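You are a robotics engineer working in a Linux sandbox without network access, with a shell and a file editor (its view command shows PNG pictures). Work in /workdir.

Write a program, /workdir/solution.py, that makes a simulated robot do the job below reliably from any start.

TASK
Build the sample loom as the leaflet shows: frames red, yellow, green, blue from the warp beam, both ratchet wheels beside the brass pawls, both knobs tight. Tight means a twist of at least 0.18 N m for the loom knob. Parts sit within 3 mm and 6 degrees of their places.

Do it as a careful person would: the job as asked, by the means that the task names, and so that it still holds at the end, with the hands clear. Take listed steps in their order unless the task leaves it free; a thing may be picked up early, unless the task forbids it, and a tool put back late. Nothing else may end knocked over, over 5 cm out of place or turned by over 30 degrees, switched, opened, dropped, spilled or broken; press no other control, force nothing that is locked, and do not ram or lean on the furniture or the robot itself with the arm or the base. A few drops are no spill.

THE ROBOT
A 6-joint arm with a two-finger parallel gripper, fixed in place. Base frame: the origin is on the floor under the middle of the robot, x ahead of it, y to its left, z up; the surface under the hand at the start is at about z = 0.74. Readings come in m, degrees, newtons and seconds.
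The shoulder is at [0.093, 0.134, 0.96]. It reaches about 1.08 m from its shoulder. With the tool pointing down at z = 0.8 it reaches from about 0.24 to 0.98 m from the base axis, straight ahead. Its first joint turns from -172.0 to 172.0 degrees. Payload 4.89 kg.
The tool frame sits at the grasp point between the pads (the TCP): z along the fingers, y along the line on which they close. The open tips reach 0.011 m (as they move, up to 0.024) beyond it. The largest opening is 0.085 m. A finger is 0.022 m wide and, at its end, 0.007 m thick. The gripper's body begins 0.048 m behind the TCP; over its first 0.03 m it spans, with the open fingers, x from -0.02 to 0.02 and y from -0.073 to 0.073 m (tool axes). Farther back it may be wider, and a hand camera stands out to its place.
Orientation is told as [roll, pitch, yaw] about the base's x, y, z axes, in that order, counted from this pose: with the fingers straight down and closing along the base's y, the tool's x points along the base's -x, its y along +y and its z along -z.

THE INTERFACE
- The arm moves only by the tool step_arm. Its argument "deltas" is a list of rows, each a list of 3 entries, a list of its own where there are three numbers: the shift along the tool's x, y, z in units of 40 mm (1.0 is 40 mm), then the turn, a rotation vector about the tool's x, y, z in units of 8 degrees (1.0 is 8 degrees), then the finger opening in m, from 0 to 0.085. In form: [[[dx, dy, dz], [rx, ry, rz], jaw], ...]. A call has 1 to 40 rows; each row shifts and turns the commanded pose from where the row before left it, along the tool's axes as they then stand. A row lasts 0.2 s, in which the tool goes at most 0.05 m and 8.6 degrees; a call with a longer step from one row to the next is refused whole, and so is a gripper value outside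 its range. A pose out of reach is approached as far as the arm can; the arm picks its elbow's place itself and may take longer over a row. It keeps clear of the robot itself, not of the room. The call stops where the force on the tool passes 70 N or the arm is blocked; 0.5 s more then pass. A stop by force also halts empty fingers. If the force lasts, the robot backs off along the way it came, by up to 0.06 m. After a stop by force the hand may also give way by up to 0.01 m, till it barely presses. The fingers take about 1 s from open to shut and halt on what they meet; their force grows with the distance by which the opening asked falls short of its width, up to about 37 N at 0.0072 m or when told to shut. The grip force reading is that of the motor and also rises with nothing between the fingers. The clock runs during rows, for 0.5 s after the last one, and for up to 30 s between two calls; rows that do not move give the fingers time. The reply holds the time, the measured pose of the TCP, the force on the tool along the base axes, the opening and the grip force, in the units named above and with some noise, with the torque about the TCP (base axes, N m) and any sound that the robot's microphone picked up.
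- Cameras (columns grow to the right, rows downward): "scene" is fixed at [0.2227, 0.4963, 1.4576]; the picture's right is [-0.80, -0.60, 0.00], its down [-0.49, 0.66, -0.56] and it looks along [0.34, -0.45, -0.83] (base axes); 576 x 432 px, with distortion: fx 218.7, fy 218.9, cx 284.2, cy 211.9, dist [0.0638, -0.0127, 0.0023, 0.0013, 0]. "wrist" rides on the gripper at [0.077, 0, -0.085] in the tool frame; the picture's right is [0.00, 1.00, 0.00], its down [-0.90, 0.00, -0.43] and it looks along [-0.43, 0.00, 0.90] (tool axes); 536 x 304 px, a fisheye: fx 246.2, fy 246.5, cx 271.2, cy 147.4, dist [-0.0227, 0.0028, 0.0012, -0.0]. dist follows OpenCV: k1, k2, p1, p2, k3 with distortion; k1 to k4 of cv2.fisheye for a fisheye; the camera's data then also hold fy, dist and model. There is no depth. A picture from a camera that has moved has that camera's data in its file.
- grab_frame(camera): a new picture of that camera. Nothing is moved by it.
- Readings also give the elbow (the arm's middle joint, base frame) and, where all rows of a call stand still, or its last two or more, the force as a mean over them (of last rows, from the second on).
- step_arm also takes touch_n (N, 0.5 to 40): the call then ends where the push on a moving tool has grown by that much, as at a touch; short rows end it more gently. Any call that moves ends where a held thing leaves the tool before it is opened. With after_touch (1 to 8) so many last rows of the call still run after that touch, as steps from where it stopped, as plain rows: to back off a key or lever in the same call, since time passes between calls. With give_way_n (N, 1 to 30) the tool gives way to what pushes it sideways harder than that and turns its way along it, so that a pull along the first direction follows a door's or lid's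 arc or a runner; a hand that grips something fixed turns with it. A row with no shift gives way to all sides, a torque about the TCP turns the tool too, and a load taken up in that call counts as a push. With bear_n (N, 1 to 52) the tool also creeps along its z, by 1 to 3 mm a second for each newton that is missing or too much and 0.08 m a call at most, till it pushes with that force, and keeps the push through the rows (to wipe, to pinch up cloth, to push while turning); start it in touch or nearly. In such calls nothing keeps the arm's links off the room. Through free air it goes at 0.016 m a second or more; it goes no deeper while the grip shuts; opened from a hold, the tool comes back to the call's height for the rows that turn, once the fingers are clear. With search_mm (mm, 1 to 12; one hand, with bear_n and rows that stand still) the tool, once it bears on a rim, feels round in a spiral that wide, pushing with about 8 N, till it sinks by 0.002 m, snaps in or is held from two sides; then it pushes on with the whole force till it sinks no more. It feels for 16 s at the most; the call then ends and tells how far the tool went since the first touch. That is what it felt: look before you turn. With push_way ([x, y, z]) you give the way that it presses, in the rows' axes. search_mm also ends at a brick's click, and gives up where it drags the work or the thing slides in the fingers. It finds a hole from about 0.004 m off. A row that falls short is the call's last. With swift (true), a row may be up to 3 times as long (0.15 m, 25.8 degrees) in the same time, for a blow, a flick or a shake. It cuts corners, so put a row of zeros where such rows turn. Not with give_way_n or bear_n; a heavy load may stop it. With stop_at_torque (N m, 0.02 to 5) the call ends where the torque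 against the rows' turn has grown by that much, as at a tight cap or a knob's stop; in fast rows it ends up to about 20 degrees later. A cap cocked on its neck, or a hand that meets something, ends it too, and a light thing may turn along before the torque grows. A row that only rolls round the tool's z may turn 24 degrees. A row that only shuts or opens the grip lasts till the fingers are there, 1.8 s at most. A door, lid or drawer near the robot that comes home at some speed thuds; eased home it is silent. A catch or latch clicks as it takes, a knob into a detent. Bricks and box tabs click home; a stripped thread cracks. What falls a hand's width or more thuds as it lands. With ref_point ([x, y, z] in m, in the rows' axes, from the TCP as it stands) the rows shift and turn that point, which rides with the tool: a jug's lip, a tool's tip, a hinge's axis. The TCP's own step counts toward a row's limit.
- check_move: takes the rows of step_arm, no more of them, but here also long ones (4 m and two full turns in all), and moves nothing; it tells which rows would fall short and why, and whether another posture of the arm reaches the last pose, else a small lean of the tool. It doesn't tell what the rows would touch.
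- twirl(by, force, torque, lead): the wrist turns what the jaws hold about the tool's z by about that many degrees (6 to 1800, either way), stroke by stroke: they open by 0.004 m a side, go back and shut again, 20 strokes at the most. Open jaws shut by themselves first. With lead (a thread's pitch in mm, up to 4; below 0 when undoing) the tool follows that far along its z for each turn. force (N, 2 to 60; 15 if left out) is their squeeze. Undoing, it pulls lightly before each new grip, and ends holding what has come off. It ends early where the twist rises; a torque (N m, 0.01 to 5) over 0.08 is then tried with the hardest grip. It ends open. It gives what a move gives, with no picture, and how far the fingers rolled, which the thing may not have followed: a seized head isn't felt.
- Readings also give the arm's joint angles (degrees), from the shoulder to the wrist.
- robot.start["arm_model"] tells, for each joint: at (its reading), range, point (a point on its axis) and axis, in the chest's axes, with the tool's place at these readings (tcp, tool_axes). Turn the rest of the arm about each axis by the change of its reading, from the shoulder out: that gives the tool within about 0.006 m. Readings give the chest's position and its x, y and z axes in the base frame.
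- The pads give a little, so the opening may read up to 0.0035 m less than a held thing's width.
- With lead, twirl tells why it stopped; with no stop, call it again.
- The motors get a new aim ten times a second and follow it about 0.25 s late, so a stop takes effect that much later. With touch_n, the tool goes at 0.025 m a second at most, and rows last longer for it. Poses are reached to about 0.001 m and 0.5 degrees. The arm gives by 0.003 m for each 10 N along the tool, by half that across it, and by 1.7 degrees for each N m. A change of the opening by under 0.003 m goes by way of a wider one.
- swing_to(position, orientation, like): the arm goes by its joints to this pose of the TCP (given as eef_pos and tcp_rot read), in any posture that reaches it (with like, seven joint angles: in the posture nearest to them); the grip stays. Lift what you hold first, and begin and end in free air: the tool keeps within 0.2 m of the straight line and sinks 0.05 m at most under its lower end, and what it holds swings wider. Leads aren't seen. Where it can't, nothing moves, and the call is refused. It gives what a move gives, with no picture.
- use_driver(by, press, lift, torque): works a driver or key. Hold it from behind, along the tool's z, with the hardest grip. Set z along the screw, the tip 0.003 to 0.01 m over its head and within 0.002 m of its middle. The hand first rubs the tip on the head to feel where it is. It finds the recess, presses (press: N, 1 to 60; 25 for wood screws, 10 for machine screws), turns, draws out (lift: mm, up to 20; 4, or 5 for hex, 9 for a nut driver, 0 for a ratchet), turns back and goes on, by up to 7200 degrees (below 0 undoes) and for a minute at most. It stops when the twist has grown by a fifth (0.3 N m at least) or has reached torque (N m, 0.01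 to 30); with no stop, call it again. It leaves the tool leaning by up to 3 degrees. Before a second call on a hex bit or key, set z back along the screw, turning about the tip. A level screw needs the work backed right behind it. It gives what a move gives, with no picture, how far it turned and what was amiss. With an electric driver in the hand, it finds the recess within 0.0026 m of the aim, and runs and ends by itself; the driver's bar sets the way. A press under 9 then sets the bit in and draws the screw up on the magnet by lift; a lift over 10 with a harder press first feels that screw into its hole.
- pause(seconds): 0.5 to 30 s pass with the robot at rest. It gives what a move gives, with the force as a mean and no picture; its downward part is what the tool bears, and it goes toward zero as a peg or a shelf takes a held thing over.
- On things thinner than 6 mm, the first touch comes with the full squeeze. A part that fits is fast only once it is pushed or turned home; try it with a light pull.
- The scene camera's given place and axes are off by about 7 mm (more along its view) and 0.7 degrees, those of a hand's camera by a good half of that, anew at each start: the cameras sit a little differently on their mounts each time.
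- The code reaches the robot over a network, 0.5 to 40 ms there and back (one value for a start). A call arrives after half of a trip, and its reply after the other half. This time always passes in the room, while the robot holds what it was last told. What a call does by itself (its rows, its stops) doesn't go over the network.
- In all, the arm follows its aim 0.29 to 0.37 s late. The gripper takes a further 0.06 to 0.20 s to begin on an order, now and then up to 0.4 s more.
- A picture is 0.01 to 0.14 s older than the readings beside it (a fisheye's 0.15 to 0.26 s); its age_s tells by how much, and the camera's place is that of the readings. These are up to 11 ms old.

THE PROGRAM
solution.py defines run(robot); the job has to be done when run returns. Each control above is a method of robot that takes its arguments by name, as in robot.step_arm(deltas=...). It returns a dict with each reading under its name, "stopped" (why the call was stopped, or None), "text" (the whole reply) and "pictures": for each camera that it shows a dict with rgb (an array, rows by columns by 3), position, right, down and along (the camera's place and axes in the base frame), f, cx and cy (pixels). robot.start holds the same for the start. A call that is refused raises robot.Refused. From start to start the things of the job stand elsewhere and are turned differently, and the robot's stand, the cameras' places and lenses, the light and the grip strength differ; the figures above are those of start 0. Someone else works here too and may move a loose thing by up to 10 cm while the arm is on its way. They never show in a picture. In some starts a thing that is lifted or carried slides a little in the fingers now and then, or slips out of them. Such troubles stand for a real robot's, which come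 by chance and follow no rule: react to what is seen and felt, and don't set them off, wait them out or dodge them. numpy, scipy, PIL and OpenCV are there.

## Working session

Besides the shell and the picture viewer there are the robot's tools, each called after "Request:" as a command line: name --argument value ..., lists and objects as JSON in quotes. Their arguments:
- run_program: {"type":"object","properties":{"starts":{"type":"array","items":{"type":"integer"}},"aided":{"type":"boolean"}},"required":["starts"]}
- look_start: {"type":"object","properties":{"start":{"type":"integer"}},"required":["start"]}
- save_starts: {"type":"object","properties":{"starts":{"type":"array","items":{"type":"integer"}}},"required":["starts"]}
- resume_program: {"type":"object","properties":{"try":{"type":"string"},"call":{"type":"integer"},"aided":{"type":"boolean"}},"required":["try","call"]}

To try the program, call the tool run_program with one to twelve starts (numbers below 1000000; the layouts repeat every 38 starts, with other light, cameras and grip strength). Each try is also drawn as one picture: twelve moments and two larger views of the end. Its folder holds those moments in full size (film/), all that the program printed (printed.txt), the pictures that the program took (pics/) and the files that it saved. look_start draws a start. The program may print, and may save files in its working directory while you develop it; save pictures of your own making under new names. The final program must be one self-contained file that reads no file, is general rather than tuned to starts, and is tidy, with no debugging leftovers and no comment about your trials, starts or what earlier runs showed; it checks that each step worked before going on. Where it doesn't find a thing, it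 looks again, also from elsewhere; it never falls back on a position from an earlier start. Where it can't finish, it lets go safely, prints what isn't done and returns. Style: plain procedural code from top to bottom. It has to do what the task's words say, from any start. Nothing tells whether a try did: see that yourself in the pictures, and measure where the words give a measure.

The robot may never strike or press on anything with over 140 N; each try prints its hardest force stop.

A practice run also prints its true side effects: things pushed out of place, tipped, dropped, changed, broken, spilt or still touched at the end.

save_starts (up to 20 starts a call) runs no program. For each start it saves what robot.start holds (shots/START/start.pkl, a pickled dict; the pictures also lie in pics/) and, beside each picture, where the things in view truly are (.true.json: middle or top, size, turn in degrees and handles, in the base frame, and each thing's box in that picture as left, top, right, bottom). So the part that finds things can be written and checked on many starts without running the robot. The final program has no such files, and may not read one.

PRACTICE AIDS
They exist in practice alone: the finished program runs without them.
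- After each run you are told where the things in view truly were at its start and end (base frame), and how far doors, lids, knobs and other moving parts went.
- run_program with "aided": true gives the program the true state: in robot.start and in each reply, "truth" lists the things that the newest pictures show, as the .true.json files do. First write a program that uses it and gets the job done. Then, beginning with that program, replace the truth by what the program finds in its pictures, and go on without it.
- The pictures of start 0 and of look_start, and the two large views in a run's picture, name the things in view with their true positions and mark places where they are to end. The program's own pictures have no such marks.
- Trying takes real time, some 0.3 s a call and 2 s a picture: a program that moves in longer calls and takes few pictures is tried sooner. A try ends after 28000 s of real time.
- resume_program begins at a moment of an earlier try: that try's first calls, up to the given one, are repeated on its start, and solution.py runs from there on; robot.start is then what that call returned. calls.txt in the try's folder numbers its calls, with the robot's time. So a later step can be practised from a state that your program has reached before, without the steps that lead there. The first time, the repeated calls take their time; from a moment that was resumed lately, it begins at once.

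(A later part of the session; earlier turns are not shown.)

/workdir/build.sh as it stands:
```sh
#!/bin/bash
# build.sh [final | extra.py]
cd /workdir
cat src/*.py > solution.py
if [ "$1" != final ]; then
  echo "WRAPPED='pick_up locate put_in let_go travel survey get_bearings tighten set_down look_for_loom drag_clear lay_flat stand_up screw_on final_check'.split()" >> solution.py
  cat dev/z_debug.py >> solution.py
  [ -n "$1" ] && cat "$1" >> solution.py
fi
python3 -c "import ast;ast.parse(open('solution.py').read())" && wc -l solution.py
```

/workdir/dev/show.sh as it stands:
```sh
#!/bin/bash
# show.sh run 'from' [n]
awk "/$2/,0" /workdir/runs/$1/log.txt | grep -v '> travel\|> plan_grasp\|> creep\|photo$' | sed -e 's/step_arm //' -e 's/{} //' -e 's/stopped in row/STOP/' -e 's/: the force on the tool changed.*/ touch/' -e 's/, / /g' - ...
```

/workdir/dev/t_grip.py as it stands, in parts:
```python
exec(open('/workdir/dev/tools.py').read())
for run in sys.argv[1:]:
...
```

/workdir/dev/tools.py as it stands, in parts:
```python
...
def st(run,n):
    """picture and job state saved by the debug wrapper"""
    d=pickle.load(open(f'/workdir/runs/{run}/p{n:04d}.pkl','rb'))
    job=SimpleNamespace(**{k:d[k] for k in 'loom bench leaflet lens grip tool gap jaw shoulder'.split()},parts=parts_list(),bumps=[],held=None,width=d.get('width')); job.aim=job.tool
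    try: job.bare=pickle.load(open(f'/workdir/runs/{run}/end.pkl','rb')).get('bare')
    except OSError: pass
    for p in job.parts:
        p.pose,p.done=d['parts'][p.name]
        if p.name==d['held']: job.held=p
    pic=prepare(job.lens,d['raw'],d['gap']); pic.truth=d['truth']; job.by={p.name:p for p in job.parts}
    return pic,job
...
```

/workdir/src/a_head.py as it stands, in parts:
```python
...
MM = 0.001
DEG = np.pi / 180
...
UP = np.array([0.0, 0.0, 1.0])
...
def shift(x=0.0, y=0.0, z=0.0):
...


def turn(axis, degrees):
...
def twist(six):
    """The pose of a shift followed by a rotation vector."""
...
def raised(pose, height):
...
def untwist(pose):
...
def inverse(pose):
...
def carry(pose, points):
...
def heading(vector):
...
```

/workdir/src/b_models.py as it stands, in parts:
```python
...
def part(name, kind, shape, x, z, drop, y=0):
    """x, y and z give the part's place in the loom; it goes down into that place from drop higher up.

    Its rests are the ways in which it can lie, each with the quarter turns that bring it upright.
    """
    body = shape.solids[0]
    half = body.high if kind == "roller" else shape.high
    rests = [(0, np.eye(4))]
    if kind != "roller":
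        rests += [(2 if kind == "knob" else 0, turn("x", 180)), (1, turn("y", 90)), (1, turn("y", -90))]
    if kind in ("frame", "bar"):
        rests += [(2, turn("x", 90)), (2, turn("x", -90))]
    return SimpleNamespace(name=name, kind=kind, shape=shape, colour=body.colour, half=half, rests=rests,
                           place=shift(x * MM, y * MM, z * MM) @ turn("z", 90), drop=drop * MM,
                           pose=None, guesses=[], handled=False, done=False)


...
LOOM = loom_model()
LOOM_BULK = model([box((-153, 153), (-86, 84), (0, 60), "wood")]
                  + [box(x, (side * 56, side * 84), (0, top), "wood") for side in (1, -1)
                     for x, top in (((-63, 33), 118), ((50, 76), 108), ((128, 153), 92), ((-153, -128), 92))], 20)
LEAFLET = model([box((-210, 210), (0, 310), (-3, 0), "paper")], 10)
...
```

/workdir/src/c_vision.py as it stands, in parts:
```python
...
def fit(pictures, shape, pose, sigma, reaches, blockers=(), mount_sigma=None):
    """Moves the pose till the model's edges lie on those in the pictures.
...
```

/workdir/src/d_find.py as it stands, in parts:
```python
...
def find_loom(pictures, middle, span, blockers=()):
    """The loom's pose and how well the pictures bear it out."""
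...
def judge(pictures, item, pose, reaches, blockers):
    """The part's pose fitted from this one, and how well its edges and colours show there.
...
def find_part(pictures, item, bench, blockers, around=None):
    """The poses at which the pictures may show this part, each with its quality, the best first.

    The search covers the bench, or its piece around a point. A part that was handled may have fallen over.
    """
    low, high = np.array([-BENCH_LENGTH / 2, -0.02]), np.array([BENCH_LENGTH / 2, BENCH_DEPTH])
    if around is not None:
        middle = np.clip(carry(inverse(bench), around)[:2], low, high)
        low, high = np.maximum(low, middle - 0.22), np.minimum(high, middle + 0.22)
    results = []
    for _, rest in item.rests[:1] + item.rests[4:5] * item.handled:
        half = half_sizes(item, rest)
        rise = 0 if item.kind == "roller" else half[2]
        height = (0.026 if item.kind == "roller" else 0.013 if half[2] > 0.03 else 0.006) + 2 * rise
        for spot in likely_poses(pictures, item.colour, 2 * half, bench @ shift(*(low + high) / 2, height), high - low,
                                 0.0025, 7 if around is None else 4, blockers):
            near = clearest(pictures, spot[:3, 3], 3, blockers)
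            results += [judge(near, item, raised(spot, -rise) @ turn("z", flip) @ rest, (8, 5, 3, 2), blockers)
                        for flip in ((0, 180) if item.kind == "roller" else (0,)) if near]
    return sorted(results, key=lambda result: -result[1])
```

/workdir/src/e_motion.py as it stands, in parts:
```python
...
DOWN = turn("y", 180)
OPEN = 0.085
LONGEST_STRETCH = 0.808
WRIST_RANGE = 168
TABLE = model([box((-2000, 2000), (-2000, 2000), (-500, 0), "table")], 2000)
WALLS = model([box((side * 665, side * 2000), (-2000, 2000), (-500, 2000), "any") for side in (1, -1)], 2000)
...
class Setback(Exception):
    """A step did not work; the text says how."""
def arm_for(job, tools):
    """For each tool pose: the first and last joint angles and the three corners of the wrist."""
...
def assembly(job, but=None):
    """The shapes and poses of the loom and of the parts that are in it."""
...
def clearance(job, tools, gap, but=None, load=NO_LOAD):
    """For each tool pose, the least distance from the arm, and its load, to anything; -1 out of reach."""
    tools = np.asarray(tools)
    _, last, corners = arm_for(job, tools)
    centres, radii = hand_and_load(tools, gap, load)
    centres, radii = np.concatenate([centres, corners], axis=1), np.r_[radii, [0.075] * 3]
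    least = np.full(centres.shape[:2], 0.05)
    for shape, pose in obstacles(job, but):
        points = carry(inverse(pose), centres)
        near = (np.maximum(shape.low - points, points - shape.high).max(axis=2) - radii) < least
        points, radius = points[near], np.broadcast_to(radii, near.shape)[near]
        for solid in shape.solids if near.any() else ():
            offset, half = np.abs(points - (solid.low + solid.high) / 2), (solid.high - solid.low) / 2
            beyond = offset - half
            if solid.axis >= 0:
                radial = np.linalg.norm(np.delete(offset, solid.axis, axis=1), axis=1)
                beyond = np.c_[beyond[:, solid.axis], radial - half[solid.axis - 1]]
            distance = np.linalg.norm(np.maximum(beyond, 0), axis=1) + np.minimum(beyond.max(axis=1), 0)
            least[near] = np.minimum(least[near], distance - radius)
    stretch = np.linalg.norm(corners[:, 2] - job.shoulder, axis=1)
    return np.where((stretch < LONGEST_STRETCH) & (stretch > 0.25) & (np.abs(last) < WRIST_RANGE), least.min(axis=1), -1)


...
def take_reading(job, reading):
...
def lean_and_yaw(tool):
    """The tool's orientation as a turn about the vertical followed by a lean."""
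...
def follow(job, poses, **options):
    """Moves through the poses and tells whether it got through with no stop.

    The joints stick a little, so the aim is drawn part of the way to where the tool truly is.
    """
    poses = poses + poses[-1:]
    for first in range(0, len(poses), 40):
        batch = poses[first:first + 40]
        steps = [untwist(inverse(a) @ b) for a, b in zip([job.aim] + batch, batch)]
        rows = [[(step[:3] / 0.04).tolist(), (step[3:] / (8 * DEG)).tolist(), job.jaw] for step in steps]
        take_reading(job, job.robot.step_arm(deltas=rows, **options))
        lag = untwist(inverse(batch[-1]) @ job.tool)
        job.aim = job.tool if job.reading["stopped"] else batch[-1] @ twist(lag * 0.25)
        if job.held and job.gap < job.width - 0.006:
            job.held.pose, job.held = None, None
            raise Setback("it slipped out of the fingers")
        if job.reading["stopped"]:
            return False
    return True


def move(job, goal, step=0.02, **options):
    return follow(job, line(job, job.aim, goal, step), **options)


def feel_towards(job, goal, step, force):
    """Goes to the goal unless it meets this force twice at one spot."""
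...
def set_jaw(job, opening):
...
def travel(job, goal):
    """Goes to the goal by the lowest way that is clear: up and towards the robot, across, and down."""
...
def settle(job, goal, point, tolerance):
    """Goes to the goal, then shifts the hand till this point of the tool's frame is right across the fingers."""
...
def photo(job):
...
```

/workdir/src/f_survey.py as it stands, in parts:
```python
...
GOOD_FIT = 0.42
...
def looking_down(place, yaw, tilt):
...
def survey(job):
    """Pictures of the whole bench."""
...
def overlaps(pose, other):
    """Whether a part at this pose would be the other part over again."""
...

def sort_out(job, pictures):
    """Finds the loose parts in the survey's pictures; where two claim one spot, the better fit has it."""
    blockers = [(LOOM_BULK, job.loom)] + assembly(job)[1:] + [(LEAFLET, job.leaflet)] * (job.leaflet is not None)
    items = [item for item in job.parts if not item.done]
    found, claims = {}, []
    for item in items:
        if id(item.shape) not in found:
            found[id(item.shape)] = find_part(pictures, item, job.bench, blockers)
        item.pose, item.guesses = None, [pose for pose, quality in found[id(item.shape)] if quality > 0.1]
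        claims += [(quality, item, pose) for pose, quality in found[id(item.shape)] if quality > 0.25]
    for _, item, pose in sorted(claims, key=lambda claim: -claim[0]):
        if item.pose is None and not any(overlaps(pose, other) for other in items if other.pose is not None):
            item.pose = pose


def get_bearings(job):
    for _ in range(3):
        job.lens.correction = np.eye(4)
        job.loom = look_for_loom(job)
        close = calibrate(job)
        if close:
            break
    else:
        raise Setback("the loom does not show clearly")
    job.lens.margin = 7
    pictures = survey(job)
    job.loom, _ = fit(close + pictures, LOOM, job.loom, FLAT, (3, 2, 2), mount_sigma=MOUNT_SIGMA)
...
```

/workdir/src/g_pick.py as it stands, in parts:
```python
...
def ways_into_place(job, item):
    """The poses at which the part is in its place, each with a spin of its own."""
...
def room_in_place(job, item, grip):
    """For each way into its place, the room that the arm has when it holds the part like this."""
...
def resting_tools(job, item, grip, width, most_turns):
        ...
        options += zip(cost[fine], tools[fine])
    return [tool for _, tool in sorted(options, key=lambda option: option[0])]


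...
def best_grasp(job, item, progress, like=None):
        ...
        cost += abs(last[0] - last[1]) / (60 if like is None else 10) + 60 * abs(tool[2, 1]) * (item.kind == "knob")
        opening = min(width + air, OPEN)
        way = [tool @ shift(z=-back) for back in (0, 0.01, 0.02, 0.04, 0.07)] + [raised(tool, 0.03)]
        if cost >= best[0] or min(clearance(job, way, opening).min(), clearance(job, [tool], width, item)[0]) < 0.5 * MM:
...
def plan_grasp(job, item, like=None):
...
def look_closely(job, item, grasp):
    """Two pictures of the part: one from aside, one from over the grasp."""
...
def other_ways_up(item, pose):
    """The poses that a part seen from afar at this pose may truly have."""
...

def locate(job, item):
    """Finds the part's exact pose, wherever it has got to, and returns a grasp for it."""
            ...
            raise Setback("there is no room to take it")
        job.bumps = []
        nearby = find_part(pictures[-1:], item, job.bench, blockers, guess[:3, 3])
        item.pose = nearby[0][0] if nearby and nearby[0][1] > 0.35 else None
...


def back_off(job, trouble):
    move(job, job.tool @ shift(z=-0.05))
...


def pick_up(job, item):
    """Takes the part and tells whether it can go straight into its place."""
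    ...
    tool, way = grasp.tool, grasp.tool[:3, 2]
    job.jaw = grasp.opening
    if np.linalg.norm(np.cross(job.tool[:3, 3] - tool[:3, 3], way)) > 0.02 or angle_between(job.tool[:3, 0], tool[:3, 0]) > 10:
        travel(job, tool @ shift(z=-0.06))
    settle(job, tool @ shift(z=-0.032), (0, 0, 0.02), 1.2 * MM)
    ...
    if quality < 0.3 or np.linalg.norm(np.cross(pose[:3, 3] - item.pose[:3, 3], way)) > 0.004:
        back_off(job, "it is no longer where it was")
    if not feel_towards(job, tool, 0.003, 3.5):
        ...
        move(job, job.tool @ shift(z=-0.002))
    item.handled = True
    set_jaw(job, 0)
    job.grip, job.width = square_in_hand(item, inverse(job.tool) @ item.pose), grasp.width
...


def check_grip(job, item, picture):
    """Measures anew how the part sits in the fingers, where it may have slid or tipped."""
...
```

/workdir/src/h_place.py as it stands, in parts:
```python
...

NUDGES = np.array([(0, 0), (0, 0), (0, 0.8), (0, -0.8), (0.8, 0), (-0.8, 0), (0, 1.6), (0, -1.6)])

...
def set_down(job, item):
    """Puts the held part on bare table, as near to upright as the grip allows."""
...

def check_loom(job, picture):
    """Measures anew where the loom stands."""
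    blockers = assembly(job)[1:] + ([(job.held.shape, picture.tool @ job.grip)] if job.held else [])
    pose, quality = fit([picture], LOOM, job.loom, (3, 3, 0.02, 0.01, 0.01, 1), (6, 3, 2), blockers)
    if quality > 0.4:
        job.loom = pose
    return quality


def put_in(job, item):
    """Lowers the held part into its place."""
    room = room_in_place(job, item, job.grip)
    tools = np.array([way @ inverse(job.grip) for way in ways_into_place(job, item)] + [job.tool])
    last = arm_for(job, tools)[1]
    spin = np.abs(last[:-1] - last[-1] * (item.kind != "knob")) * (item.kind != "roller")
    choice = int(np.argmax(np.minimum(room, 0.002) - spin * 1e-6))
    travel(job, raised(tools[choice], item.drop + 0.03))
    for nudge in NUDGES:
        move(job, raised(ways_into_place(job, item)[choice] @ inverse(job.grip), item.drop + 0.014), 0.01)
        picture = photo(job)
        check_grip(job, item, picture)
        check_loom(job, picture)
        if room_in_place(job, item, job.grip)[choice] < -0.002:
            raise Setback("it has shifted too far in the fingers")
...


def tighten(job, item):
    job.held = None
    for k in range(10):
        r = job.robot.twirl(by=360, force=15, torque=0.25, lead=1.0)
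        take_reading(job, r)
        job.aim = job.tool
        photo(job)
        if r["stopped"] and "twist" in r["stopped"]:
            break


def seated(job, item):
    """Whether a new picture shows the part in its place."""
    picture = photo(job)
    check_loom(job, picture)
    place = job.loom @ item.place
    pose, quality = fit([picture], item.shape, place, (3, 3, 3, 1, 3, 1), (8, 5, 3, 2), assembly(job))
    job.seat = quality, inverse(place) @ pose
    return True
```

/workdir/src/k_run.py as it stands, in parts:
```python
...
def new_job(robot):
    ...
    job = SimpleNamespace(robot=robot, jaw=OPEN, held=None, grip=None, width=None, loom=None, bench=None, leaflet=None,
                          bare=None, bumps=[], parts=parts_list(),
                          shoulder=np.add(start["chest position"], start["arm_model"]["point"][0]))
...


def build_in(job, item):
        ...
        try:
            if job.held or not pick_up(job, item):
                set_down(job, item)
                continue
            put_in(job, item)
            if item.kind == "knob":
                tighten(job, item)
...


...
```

```bash
cd /workdir && W=230 dev/show.sh 015_start5 'pick_up first' 50; grep -n 'in row' runs/015_start5/log.txt | cut -c1-420 | tail -3
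```

```text
> pick_up first knob
 > locate first knob
 #78 rows 1 t 172.2 p [ 522.6 -407.7 950.3] r [0.3 0.5 104.7] F [0.6 -0.3 0.7] T [0.03 0.03 -0.01] gap 84.9 0.1 
 grasp [ 0. 0. 19.93 -0. -0. 0. ] open 47 direct True turns 0
 #79 rows 25 t 177.9 p [ 171.1 -619.8 893.2] r [-0.2 14.0 -63.7] F [-0.8 -0.1 -0.3] T [0.03 0.04 0.01] gap 84.9 0.0 
 #81 rows 5 t 179.6 p [ 94.1 -619.1 839.1] r [-0.1 14.1 -63.6] F [0.5 1.0 -0.6] T [0.02 -0.04 -0.02] gap 84.9 0.1 
 judge 2 q 0.66 [ 85.01 -602.05 751.45] yaw 126.54 tilt 42.8 truth d [ 0.01 -0.05 -0.55] dyaw -123.5 tilt 43
 judge 2 q 0.79 [ 85.24 -601.6 752.04] yaw 137.17 tilt 42.6 truth d [0.24 0.4 0.04] dyaw -112.8 tilt 43
 judge 2 q 0.74 [ 85.33 -601.56 751.56] yaw 140.30 tilt 42.5 truth d [ 0.33 0.44 -0.44] dyaw -109.7 tilt 43
 judge 1 q 0.74 [ 85.36 -602.25 749.42] yaw 136.42 tilt 43.2 truth d [ 0.36 -0.25 -2.58] dyaw -113.6 tilt 43
 grasp [ 0. 0. 19.93 0. -0. 180. ] open 47 direct True turns 0
 < locate cpu 6s
 #83 rows 12 t 187.0 p [ 68.5 -590.9 822.7] r [5.4 -15.7 -53.4] F [0.8 -0.5 0.4] T [0.0 0.0 0.01] gap 47.1 0.0 
 #84 rows 5 t 187.9 p [ 68.5 -590.9 822.6] r [5.4 -15.7 -53.5] F [0.5 -0.1 0.1] T [0.02 0.0 -0.02] gap 47.1 0.1 
 #85 rows 2 t 188.7 p [ 68.5 -590.9 822.6] r [5.4 -15.7 -53.5] F [0.7 0.3 0.1] T [-0.01 0.01 0.02] gap 47.1 0.1 
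 #86 rows 2 t 189.6 p [ 68.5 -590.9 822.6] r [5.4 -15.7 -53.5] F [0.0 -0.2 -0.4] T [0.01 -0.03 0.01] gap 47.1 0.0 
 #87 rows 2 t 190.5 p [ 68.5 -590.9 822.6] r [5.4 -15.7 -53.5] F [-0.6 -0.4 0.3] T [0.02 0.05 0.01] gap 47.1 0.0 
 settled [-24.52 -2.68 -15.33 -0.05 26.31 10.65]
 judge 1 q 0.79 [ 85.75 -602.17 750.73] yaw 133.00 tilt 43.3 truth d [ 0.75 -0.17 -1.27] dyaw -117.0 tilt 43
 #89 rows 16 {'touch_n': 3.5} t 191.9 p [ 68.5 -590.8 822.6] r [5.1 -16.1 -53.4] F [0.0 0.5 -0.4] T [0.02 0.03 -0.01] gap 47.1 0.1 
 #90 rows 1 t 193.5 p [ 69. -590.8 822.6] r [5.1 -16.1 -53.4] F [0.1 0.1 -0.7] T [0.01 0.0 0.02] gap 0.0 28.5 
 #91 rows 1 t 195.2 p [ 69. -590.8 822.6] r [5.1 -16.1 -53.4] F [-0.2 -0.6 0.1] T [-0.03 -0.04 -0.04] gap 47.2 0.0 
 #92 rows 6 t 197.1 p [ 69.9 -608.1 912.3] r [5.7 4.0 -59.4] F [0.3 0.2 0.9] T [0.0 0.01 0.0] gap 47.2 0.0 
 !! Setback pick_up the fingers did not shut on it as planned
> pick_up first knob
 > locate first knob
 #93 rows 1 t 198.5 p [ 69.9 -608.1 912.3] r [5.7 4.0 -59.4] F [0.1 0.0 -0.2] T [-0.04 0.02 -0.02] gap 85.1 0.1 
 grasp [ 0. 0. 19.93 0. -0. 180. ] open 47 direct True turns 0
 #94 rows 8 t 200.5 p [ 85. -518.1 926.2] r [4.1 -26.0 -50.0] F [-0.5 0.8 -0.6] T [0.02 0.03 -0.01] gap 85.1 0.0 
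 #96 rows 5 t 201.5 p [ 82.5 -519.8 922.9] r [4.2 -26.0 -50.1] F [-0.9 0.0 0.5] T [0.01 -0.01 0.0] gap 85.1 0.1 
 judge 2 q 0.67 [ 84.14 -602.04 749.12] yaw -40.05 tilt 11.4 truth d [-0.86 -0.04 -2.88] dyaw 70.0 tilt 43
 judge 2 q 0.65 [ 83.78 -604.81 747.93] yaw 40.96 tilt 44.3 truth d [-1.22 -2.81 -4.07] dyaw 151.0 tilt 43
 judge 2 q 0.79 [ 82.3 -601.22 753.88] yaw 105.12 tilt 41.9 truth d [-2.7 0.78 1.88] dyaw -144.9 tilt 43
 judge 2 q 0.83 [ 85.72 -602.96 749.89] yaw 134.87 tilt 42.0 truth d [ 0.72 -0.96 -2.11] dyaw -115.1 tilt 43
 judge 2 q 0.67 [ 87.45 -605.56 745.42] yaw 159.23 tilt 41.7 truth d [ 2.45 -3.56 -6.58] dyaw -90.8 tilt 43
 judge 2 q 0.63 [ 84.99 -601.06 751.18] yaw -148.24 tilt 33.3 truth d [-0.01 0.94 -0.82] dyaw -38.2 tilt 43
 judge 2 q 0.56 [ 83.13 -606.13 749.1 ] yaw 53.02 tilt 90.0 truth d [-1.87 -4.13 -2.9 ] dyaw 163.0 tilt 43
 judge 2 q 0.68 [ 84.37 -604.6 751.35] yaw 91.02 tilt 90.0 truth d [-0.63 -2.6 -0.65] dyaw -159.0 tilt 43
 judge 2 q 0.64 [ 85.09 -601.93 753.04] yaw 136.40 tilt 90.0 truth d [0.09 0.07 1.04] dyaw -113.6 tilt 43
 judge 2 q 0.55 [ 84.4 -600.43 751.18] yaw 92.66 tilt 90.0 truth d [-0.6 1.57 -0.82] dyaw -157.3 tilt 43
 judge 1 q 0.97 [ 85.91 -603.58 749.04] yaw 135.04 tilt 42.4 truth d [ 0.91 -1.58 -2.96] dyaw -115.0 tilt 43
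 grasp [ 0. 0. 19.93 0. -0. 180. ] open 47 direct True turns 0
 < locate cpu 6s
 #98 rows 3 t 208.8 p [ 82.5 -519.8 923.1] r [4.2 -26.0 -50.1] F [-0.8 -0.1 -0.2] T [0.0 0.03 -0.01] gap 47.3 0.0 
 #99 rows 8 t 209.7 p [ 82.4 -521. 921.1] r [4.2 -26.7 -50.1] F [0.2 -0.5 0.4] T [0.0 -0.01 0.02] gap 47.3 0.0 
 #100 rows 5 t 210.6 p [ 82.5 -520.9 921. ] r [4.2 -26.7 -50.1] F [0.1 -0.5 -1.1] T [-0.03 0.03 -0.04] gap 47.3 0.0 
 #101 rows 5 t 211.4 p [ 82.5 -520.9 921. ] r [4.2 -26.7 -50.1] F [0.2 0.1 1.2] T [-0.02 0.01 -0.01] gap 47.3 0.0 
 #102 rows 5 t 212.3 p [ 82.5 -520.9 921. ] r [4.2 -26.7 -50.1] F [0.4 0.5 -0.9] T [0.02 -0.02 -0.01] gap 47.3 0.1 
 settled [ -64.38 56.3 -116.37 -1.36 15.12 4.67]
 judge 1 q 0.81 [ 85.8 -602.54 749.86] yaw 134.87 tilt 44.1 truth d [ 0.8 -0.54 -2.14] dyaw -115.1 tilt 43
137: #71 step_arm rows 10 {'touch_n': 3.5} t 160.2 p [ 522.9 -407.4  896.6] r [0.1, -0.1, 104.7] F [-0.5, -0.1, -1.0] T [-0.03, 0.04, 0.05] gap 50.0 35.0 stopped in row 10: the force on the tool changed by as much as was asked; the commanded pose now lies on the row's line, as far along as the tool got
139: #73 step_arm rows 16 {'touch_n': 5} t 165.2 p [ 522.2 -407.6  880.4] r [0.3, 0.4, 104.7] F [-0.3, 0.2, 0.7] T [0.03, 0.05, -0.01] gap 50.0 34.7 stopped in row 16: the force on the tool changed by as much as was asked; the commanded pose now lies on the row's line, as far along as the tool got
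140: #74 step_arm rows 4 {'touch_n': 5} t 166.6 p [ 522.2 -407.6  880.4] r [0.3, 0.4, 104.7] F [0.6, 0.0, -0.4] T [0.02, 0.0, 0.0] gap 50.0 35.1 stopped in row 4: the force on the tool changed by as much as was asked; the commanded pose now lies on the row's line, as far along as the tool got
```

```bash
cd /workdir && cp -r src dev/src_v2 && python3 - <<'E'
import re
def sub(f, a, b, n=1):
    s=open(f).read(); assert s.count(a)>=1, (f,a); open(f,'w').write(s.replace(a,b) if n==0 else s.replace(a,b,n))
f='src/e_motion.py'
sub(f,'''LONGEST_STRETCH = 0.808
WRIST_RANGE = 168
''','''STRETCH_RANGE = 0.23, 0.812
WRIST_RANGE = 168
SHOULDER_LIMIT = -105
''')
sub(f,'''    _, last, corners = arm_for(job, tools)
    centres''','''    first, last, corners = arm_for(job, tools)
    centres''')
sub(f,'''    return np.where((stretch < LONGEST_STRETCH) & (stretch > 0.25) & (np.abs(last) < WRIST_RANGE), least.min(axis=1), -1)
''','''    in_reach = (stretch == np.clip(stretch, *STRETCH_RANGE)) & (np.abs(last) < WRIST_RANGE) & (first > SHOULDER_LIMIT)
    return np.where(in_reach, least.min(axis=1), -1)
''')
s=open(f).read()
a=s.index('    poses = poses + poses[-1:]\n'); b=s.index('def move(job')
s=s[:a]+'''    steps = [untwist(inverse(a) @ b) for a, b in zip([job.aim] + poses, poses + poses[-1:])]
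    rows = [[(step[:3] / 0.04).tolist(), (step[3:] / (8 * DEG)).tolist(), job.jaw] for step in steps]
    for first in range(0, len(rows), 40):
        take_reading(job, job.robot.step_arm(deltas=rows[first:first + 40], **options))
        job.aim = job.tool
        if job.held and job.gap < job.width - 0.006:
            job.held.pose, job.held.strayed_to = None, carry(job.tool, job.grip[:3, 3])
            job.held = None
            raise Setback("it slipped out of the fingers")
        if job.reading["stopped"]:
            return False
    lag = untwist(inverse(poses[-1]) @ job.tool)
    if np.linalg.norm(lag[:3]) > 0.012 or np.linalg.norm(lag[3:]) > 5 * DEG:
        raise Setback("the arm does not get there")
    job.aim = poses[-1] @ twist(lag * 0.25)
    return True


'''+s[b:]
open(f,'w').write(s)

f='src/b_models.py'
sub(f,"pose=None, guesses=[], handled=False, done=False)","pose=None, guesses=[], strayed_to=None, done=False)")

f='src/d_find.py'
sub(f,'''The search covers the bench, or its piece around a point. A part that was handled may have fallen over.''','''The search covers the bench, or its piece around a point. A part that has strayed may have fallen over.''')
sub(f,"item.rests[4:5] * item.handled","item.rests[4:5] * (item.strayed_to is not None)")

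f='src/f_survey.py'
sub(f,'''def sort_out(job, pictures):''','''def is_taken(job, item, pose):
    """Whether another part is known to lie at this pose."""
    return any(overlaps(pose, other) for other in job.parts if other is not item and other.pose is not None)


def backdrop(job):
    """What may hide a loose part, or be mistaken for one."""
    return [(LOOM_BULK, job.loom)] + assembly(job)[1:] + [(LEAFLET, job.leaflet)] * (job.leaflet is not None)


def sort_out(job, pictures):''')
sub(f,'''    blockers = [(LOOM_BULK, job.loom)] + assembly(job)[1:] + [(LEAFLET, job.leaflet)] * (job.leaflet is not None)
    items''','''    items''')
sub(f,"find_part(pictures, item, job.bench, blockers)","find_part(pictures, item, job.bench, backdrop(job))")
sub(f,"if item.pose is None and not any(overlaps(pose, other) for other in items if other.pose is not None):","if item.pose is None and not is_taken(job, item, pose):")

f='src/g_pick.py'
sub(f,'''    return [tool for _, tool in sorted(options, key=lambda option: option[0])]
''','''    options.sort(key=lambda option: option[0])
    return [tool for cost, tool in options if cost < options[0][0] + 0.5]
''')
sub(f,'''        opening = min(width + air, OPEN)
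''','''        cost += 25 * sum(np.abs(tool - other).max(axis=0) @ [3, 0, 3, 100] < 1 for other in job.failed)
        opening = min(width + air, OPEN)
''')
s=open(f).read()
a=s.index('def locate(job, item):'); b=s.index('def back_off(')
s=s[:a]+'''def look_around(job, item):
    """Searches from high up, round the place to which the part has strayed."""
    pictures = []
    for aside in (-0.06, 0.06):
        yaw = heading(item.strayed_to)
        tools = [looking_down(item.strayed_to * [1, 1, 0] + carry(turn("z", yaw), (-near, aside, 0.97)), yaw + spin, -150 * near)
                 for near in (0, 0.06, 0.12, 0.2) for spin in (0, 45, -45)]
        room = np.minimum(clearance(job, tools, OPEN), 0.025)
        if room.max() > 0.01:
            travel(job, tools[room.argmax()])
            pictures.append(photo(job))
    found = find_part(pictures, item, job.bench, assembly(job), item.strayed_to) if pictures else []
    item.guesses = [pose for pose, quality in found if quality > 0.15 and not is_taken(job, item, pose)][:3]


def confirm(job, item):
    """Looks closely where the part is taken to be. Returns its exact pose, or None, and the grasp that was looked at."""
    grasp = plan_grasp(job, item)
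    pictures, blockers = look_closely(job, item, grasp), assembly(job)
    if not pictures:
        return None, None
    pose, quality = max((judge(pictures, item, start, (16, 10, 6, 3, 2), blockers) for start in other_ways_up(item, item.pose)),
                        key=lambda result: result[1])
    return pose if min(quality, judge(pictures[-1:], item, pose, (2,), blockers)[1]) > GOOD_FIT else None, grasp


def locate(job, item):
    """Finds the part's exact pose, wherever it has got to, and returns a grasp for it."""
    if job.jaw < OPEN:
        set_jaw(job, OPEN)
    searches = [look_around, lambda job, _: sort_out(job, survey(job))]
    while item.pose is not None or item.guesses or searches:
        if item.pose is None and not item.guesses:
            searches.pop(0 if item.strayed_to is not None else -1)(job, item)
            searches = searches[:2 * (item.strayed_to is not None)]
            continue
        if item.pose is None:
            item.pose = item.guesses[0]
        spot = item.pose[:3, 3]
        item.guesses = [other for other in item.guesses if np.linalg.norm(other[:3, 3] - spot) > 0.02]
        item.pose, grasp = confirm(job, item)
        if item.pose is not None:
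            for other in job.parts:
                if other is not item and other.shape is item.shape and other.pose is not None and overlaps(item.pose, other):
                    other.pose = None
            grasp = plan_grasp(job, item, grasp and grasp.tool)
            if grasp:
                return grasp
            raise Setback("there is no room to take it")
        if look_around in searches:
            item.strayed_to, item.guesses, job.bumps = spot, [], []
    raise Setback("it is not to be found")


'''+s[b:]
open(f,'w').write(s)
E
```

```text
(no output)
```

```bash
cd /workdir && python3 - <<'E'
def sub(f, a, b, n=1):
    s=open(f).read(); assert s.count(a)>=1, (f,a); open(f,'w').write(s.replace(a,b) if n==0 else s.replace(a,b,n))
def cut(f,a,b,new):
    s=open(f).read(); i=s.index(a); j=s.index(b,i) if b else len(s); open(f,'w').write(s[:i]+new+s[j:])
sub('src/b_models.py',"pose=None, guesses=[], strayed_to=None","pose=None, strayed_to=None")
cut('src/f_survey.py','def sort_out(','def get_bearings','''def sort_out(job, pictures):
    """Finds the loose parts in the survey's pictures; where two claim one spot, the better fit has it.

    Returns all the claims, the best first.
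    """
    found, claims = {}, []
    for item in job.parts:
        if not item.done:
            if id(item.shape) not in found:
                found[id(item.shape)] = find_part(pictures, item, job.bench, backdrop(job))
            item.pose = None
            claims += [(quality, item, pose) for pose, quality in found[id(item.shape)] if quality > 0.12]
    claims.sort(key=lambda claim: -claim[0])
    for _, item, pose in claims:
        if item.pose is None and not is_taken(job, item, pose):
            item.pose = pose
    return claims


''')
sub('src/f_survey.py','''for other in job.parts if other is not item and other.pose is not None)''','''for other in job.parts if other is not item and other.pose is not None)''')
cut('src/g_pick.py','def look_around(','def back_off(','''def last_seen(job, item):
    return [] if item.pose is None else [item.pose]


def look_around(job, item):
    """The poses that the part may have near the place to which it has strayed."""
    if item.strayed_to is None:
        return []
    yaw, pictures = heading(item.strayed_to), []
    for aside in (-0.06, 0.06):
        tools = [looking_down(item.strayed_to * [1, 1, 0] + carry(turn("z", yaw), (-back, aside, 0.97)), yaw + spin, -150 * back)
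                 for back in (0, 0.06, 0.12, 0.2) for spin in (0, 45, -45)]
        room = np.minimum(clearance(job, tools, OPEN), 0.025)
        if room.max() > 0.01:
            travel(job, tools[room.argmax()])
            pictures.append(photo(job))
    found = find_part(pictures, item, job.bench, assembly(job), item.strayed_to) if pictures else []
    return [pose for pose, quality in found if quality > 0.15 and not is_taken(job, item, pose)][:3]


def look_everywhere(job, item):
    """The poses that the part may have anywhere on the bench."""
    claims = sort_out(job, survey(job))
    return [pose for _, owner, pose in claims if owner is item and not is_taken(job, item, pose)][:4]


def exact_pose(job, item, grasp):
    """The part's pose from close by, or None if it is not where it is taken to be."""
    pictures, blockers = look_closely(job, item, grasp), assembly(job)
    if not pictures:
        return None
    pose, quality = max((judge(pictures, item, start, (16, 10, 6, 3, 2), blockers) for start in other_ways_up(item, item.pose)),
                        key=lambda result: result[1])
    return pose if min(quality, judge(pictures[-1:], item, pose, (2,), blockers)[1]) > GOOD_FIT else None


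def locate(job, item):
    """Finds the part, wherever it has got to, and returns a grasp for it."""
    if job.jaw < OPEN:
        set_jaw(job, OPEN)
    for search in (last_seen, look_around, look_everywhere):
        for guess in search(job, item):
            item.pose = guess
            grasp = plan_grasp(job, item)
            item.pose = exact_pose(job, item, grasp)
            if item.pose is None:
                item.strayed_to, job.bumps = guess[:3, 3], []
                continue
            for twin in job.parts:
                if twin is not item and twin.shape is item.shape and twin.pose is not None and overlaps(item.pose, twin):
                    twin.pose, twin.strayed_to = None, item.strayed_to
            grasp = plan_grasp(job, item, grasp and grasp.tool)
            if grasp is None:
                raise Setback("there is no room to take it")
            return grasp
    raise Setback("it is not to be found")


''')
sub('src/g_pick.py','''    item.handled = True
''','')
sub('src/g_pick.py','''    job.jaw = grasp.opening
''','''    job.jaw = grasp.opening
    job.tried.append(tool)
''')
sub('src/g_pick.py','for other in job.failed)','for other in job.tried)')
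sub('src/g_pick.py','''        back_off(job, "it is no longer where it was")''','''        job.tried.pop()
        back_off(job, "it is no longer where it was")''')

cut('src/h_place.py','def check_loom(','def put_in(','''def check_loom(job, picture):
    """Measures anew where the loom stands and tells whether the picture shows it there."""
    blockers = assembly(job)[1:] + ([(job.held.shape, picture.tool @ job.grip)] if job.held else [])
    pose, quality = fit([picture], LOOM, job.loom, (3, 3, 0.02, 0.01, 0.01, 1), (6, 3, 2), blockers)
    if quality > 0.4:
        job.loom = pose
    return quality


def find_loom_again(job):
    """Looks for a loom that has been moved."""
    pictures = []
    for spin in (0, 60):
        travel(job, looking_down(job.loom[:3, 3] * [1, 1, 0] + 1.04 * UP, heading(job.loom[:3, 3]) + spin, 0))
        pictures.append(photo(job))
    held = [(job.held.shape, picture.tool @ job.grip) for picture in pictures if job.held]
    pose, quality = find_loom(pictures, job.loom[:3, 3], 0.7, held)
    if quality < 0.25:
        raise Setback("the loom is not to be seen")
    job.loom = pose @ turn("z", 0 if pose[:3, 0] @ job.loom[:3, 0] > 0 else 180)


''')
cut('src/h_place.py','def put_in(','def tighten(','''def best_way_in(job, item):
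    """The index of the way into place that leaves the arm room and turns the wrist least."""
    room = room_in_place(job, item, job.grip)
    if room.max() < -0.002:
        raise Setback("it cannot go in as it is held")
    last = arm_for(job, np.array([way @ inverse(job.grip) for way in ways_into_place(job, item)] + [job.tool]))[1]
    spin = np.abs(last[:-1] - last[-1] * (item.kind != "knob")) * (item.kind != "roller")
    return int(np.argmax(np.minimum(room, 0.002) - spin * 1e-6))


def put_in(job, item):
    """Lowers the held part into its place."""
    over_loom = max(item.drop + 0.03, LOOM.high[2] + 0.02 + item.half[2] - item.place[2, 3])
    for _ in range(2):
        choice = best_way_in(job, item)
        travel(job, raised(ways_into_place(job, item)[choice] @ inverse(job.grip), over_loom))
        if check_loom(job, photo(job)) > 0.3:
            break
        find_loom_again(job)
    for nudge in NUDGES:
        move(job, raised(ways_into_place(job, item)[choice] @ inverse(job.grip), item.drop + 0.014), 0.01)
        picture = photo(job)
        check_grip(job, item, picture)
        check_loom(job, picture)
        if room_in_place(job, item, job.grip)[choice] < -0.002:
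            raise Setback("it has shifted too far in the fingers")
        goal = shift(*job.loom[:3, :2] @ nudge * MM) @ ways_into_place(job, item)[choice] @ inverse(job.grip)
        settle(job, raised(goal, item.drop + 0.005), carry(job.grip, (0, 0, -item.half[2])), 0.5 * MM)
        goal = shift(*(job.aim[:3, 3] - goal[:3, 3]) * [1, 1, 0]) @ goal
        if feel_towards(job, raised(goal, item.drop - 0.005), 0.0012, 3.5):
            if item.drop < 0.02 or feel_towards(job, raised(goal, 0.006), 0.004, 9):
                feel_towards(job, raised(goal, -0.003), 0.0012, 5)
        if job.tool[2, 3] - goal[2, 3] < (0.0025 if item.kind != "knob" else 0.009):
            return
    raise Setback("it does not go in")


''')
cut('src/h_place.py','def tighten(',None,'''def tighten(job, item):
    """Screws the knob down till the twist rises, and tells whether it then holds that twist."""
    start, job.held = job.tool, None
    for _ in range(6):
        take_reading(job, job.robot.twirl(by=720, force=15, torque=KNOB_TWIST, lead=KNOB_PITCH))
        job.aim = job.tool
        if "twist" in (job.reading["stopped"] or ""):
            take_reading(job, job.robot.twirl(by=60, force=15, torque=KNOB_TWIST, lead=KNOB_PITCH))
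            job.aim = job.tool
            if "twist" in (job.reading["stopped"] or ""):
                return True
        job.jaw = job.gap
        upright = shift(*start[:2, 3], job.tool[2, 3]) @ turn("z", lean_and_yaw(job.tool)[1]) @ DOWN
        move(job, upright)
    return False


def seated(job, item):
    """Whether a new picture shows the part in its place."""
    picture = photo(job)
    check_loom(job, picture)
    place = job.loom @ item.place
    pose, quality = fit([picture], item.shape, place, (3, 3, 3, 1, 3, 1), (8, 5, 3, 2), assembly(job))
    job.seat = quality, inverse(place) @ pose
    return True


''')
sub('src/h_place.py','NUDGES =','KNOB_TWIST, KNOB_PITCH = 0.26, 1.0\nNUDGES =')
sub('src/k_run.py','bumps=[], parts','bumps=[], tried=[], parts')
sub('src/k_run.py','    job.bumps = []\n','    job.bumps, job.tried = [], []\n')
sub('src/k_run.py','''            if job.held or not pick_up(job, item):
                set_down(job, item)
                continue
''','''            if job.held or not pick_up(job, item):
                set_down(job, item)
                job.tried = []
                continue
''')
sub('dev/tools.py','bumps=[],held','bumps=[],tried=[],held')
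sub('build.sh','look_for_loom drag_clear','look_for_loom look_around look_everywhere find_loom_again drag_clear')
E
./build.sh
```

```text
1467 solution.py
```

```bash
cd /workdir && python3 - <<'E'
def sub(f, a, b, n=1):
    s=open(f).read(); assert s.count(a)>=1, (f,a); open(f,'w').write(s.replace(a,b) if n==0 else s.replace(a,b,n))
sub('src/h_place.py','start, job.held = job.tool, None','stud, job.held = carry(job.tool, job.grip[:3, 3]), None')
sub('src/h_place.py','shift(*start[:2, 3], job.tool[2, 3])','shift(*stud[:2], job.tool[2, 3])')
E
./build.sh
```

```text
1467 solution.py
```

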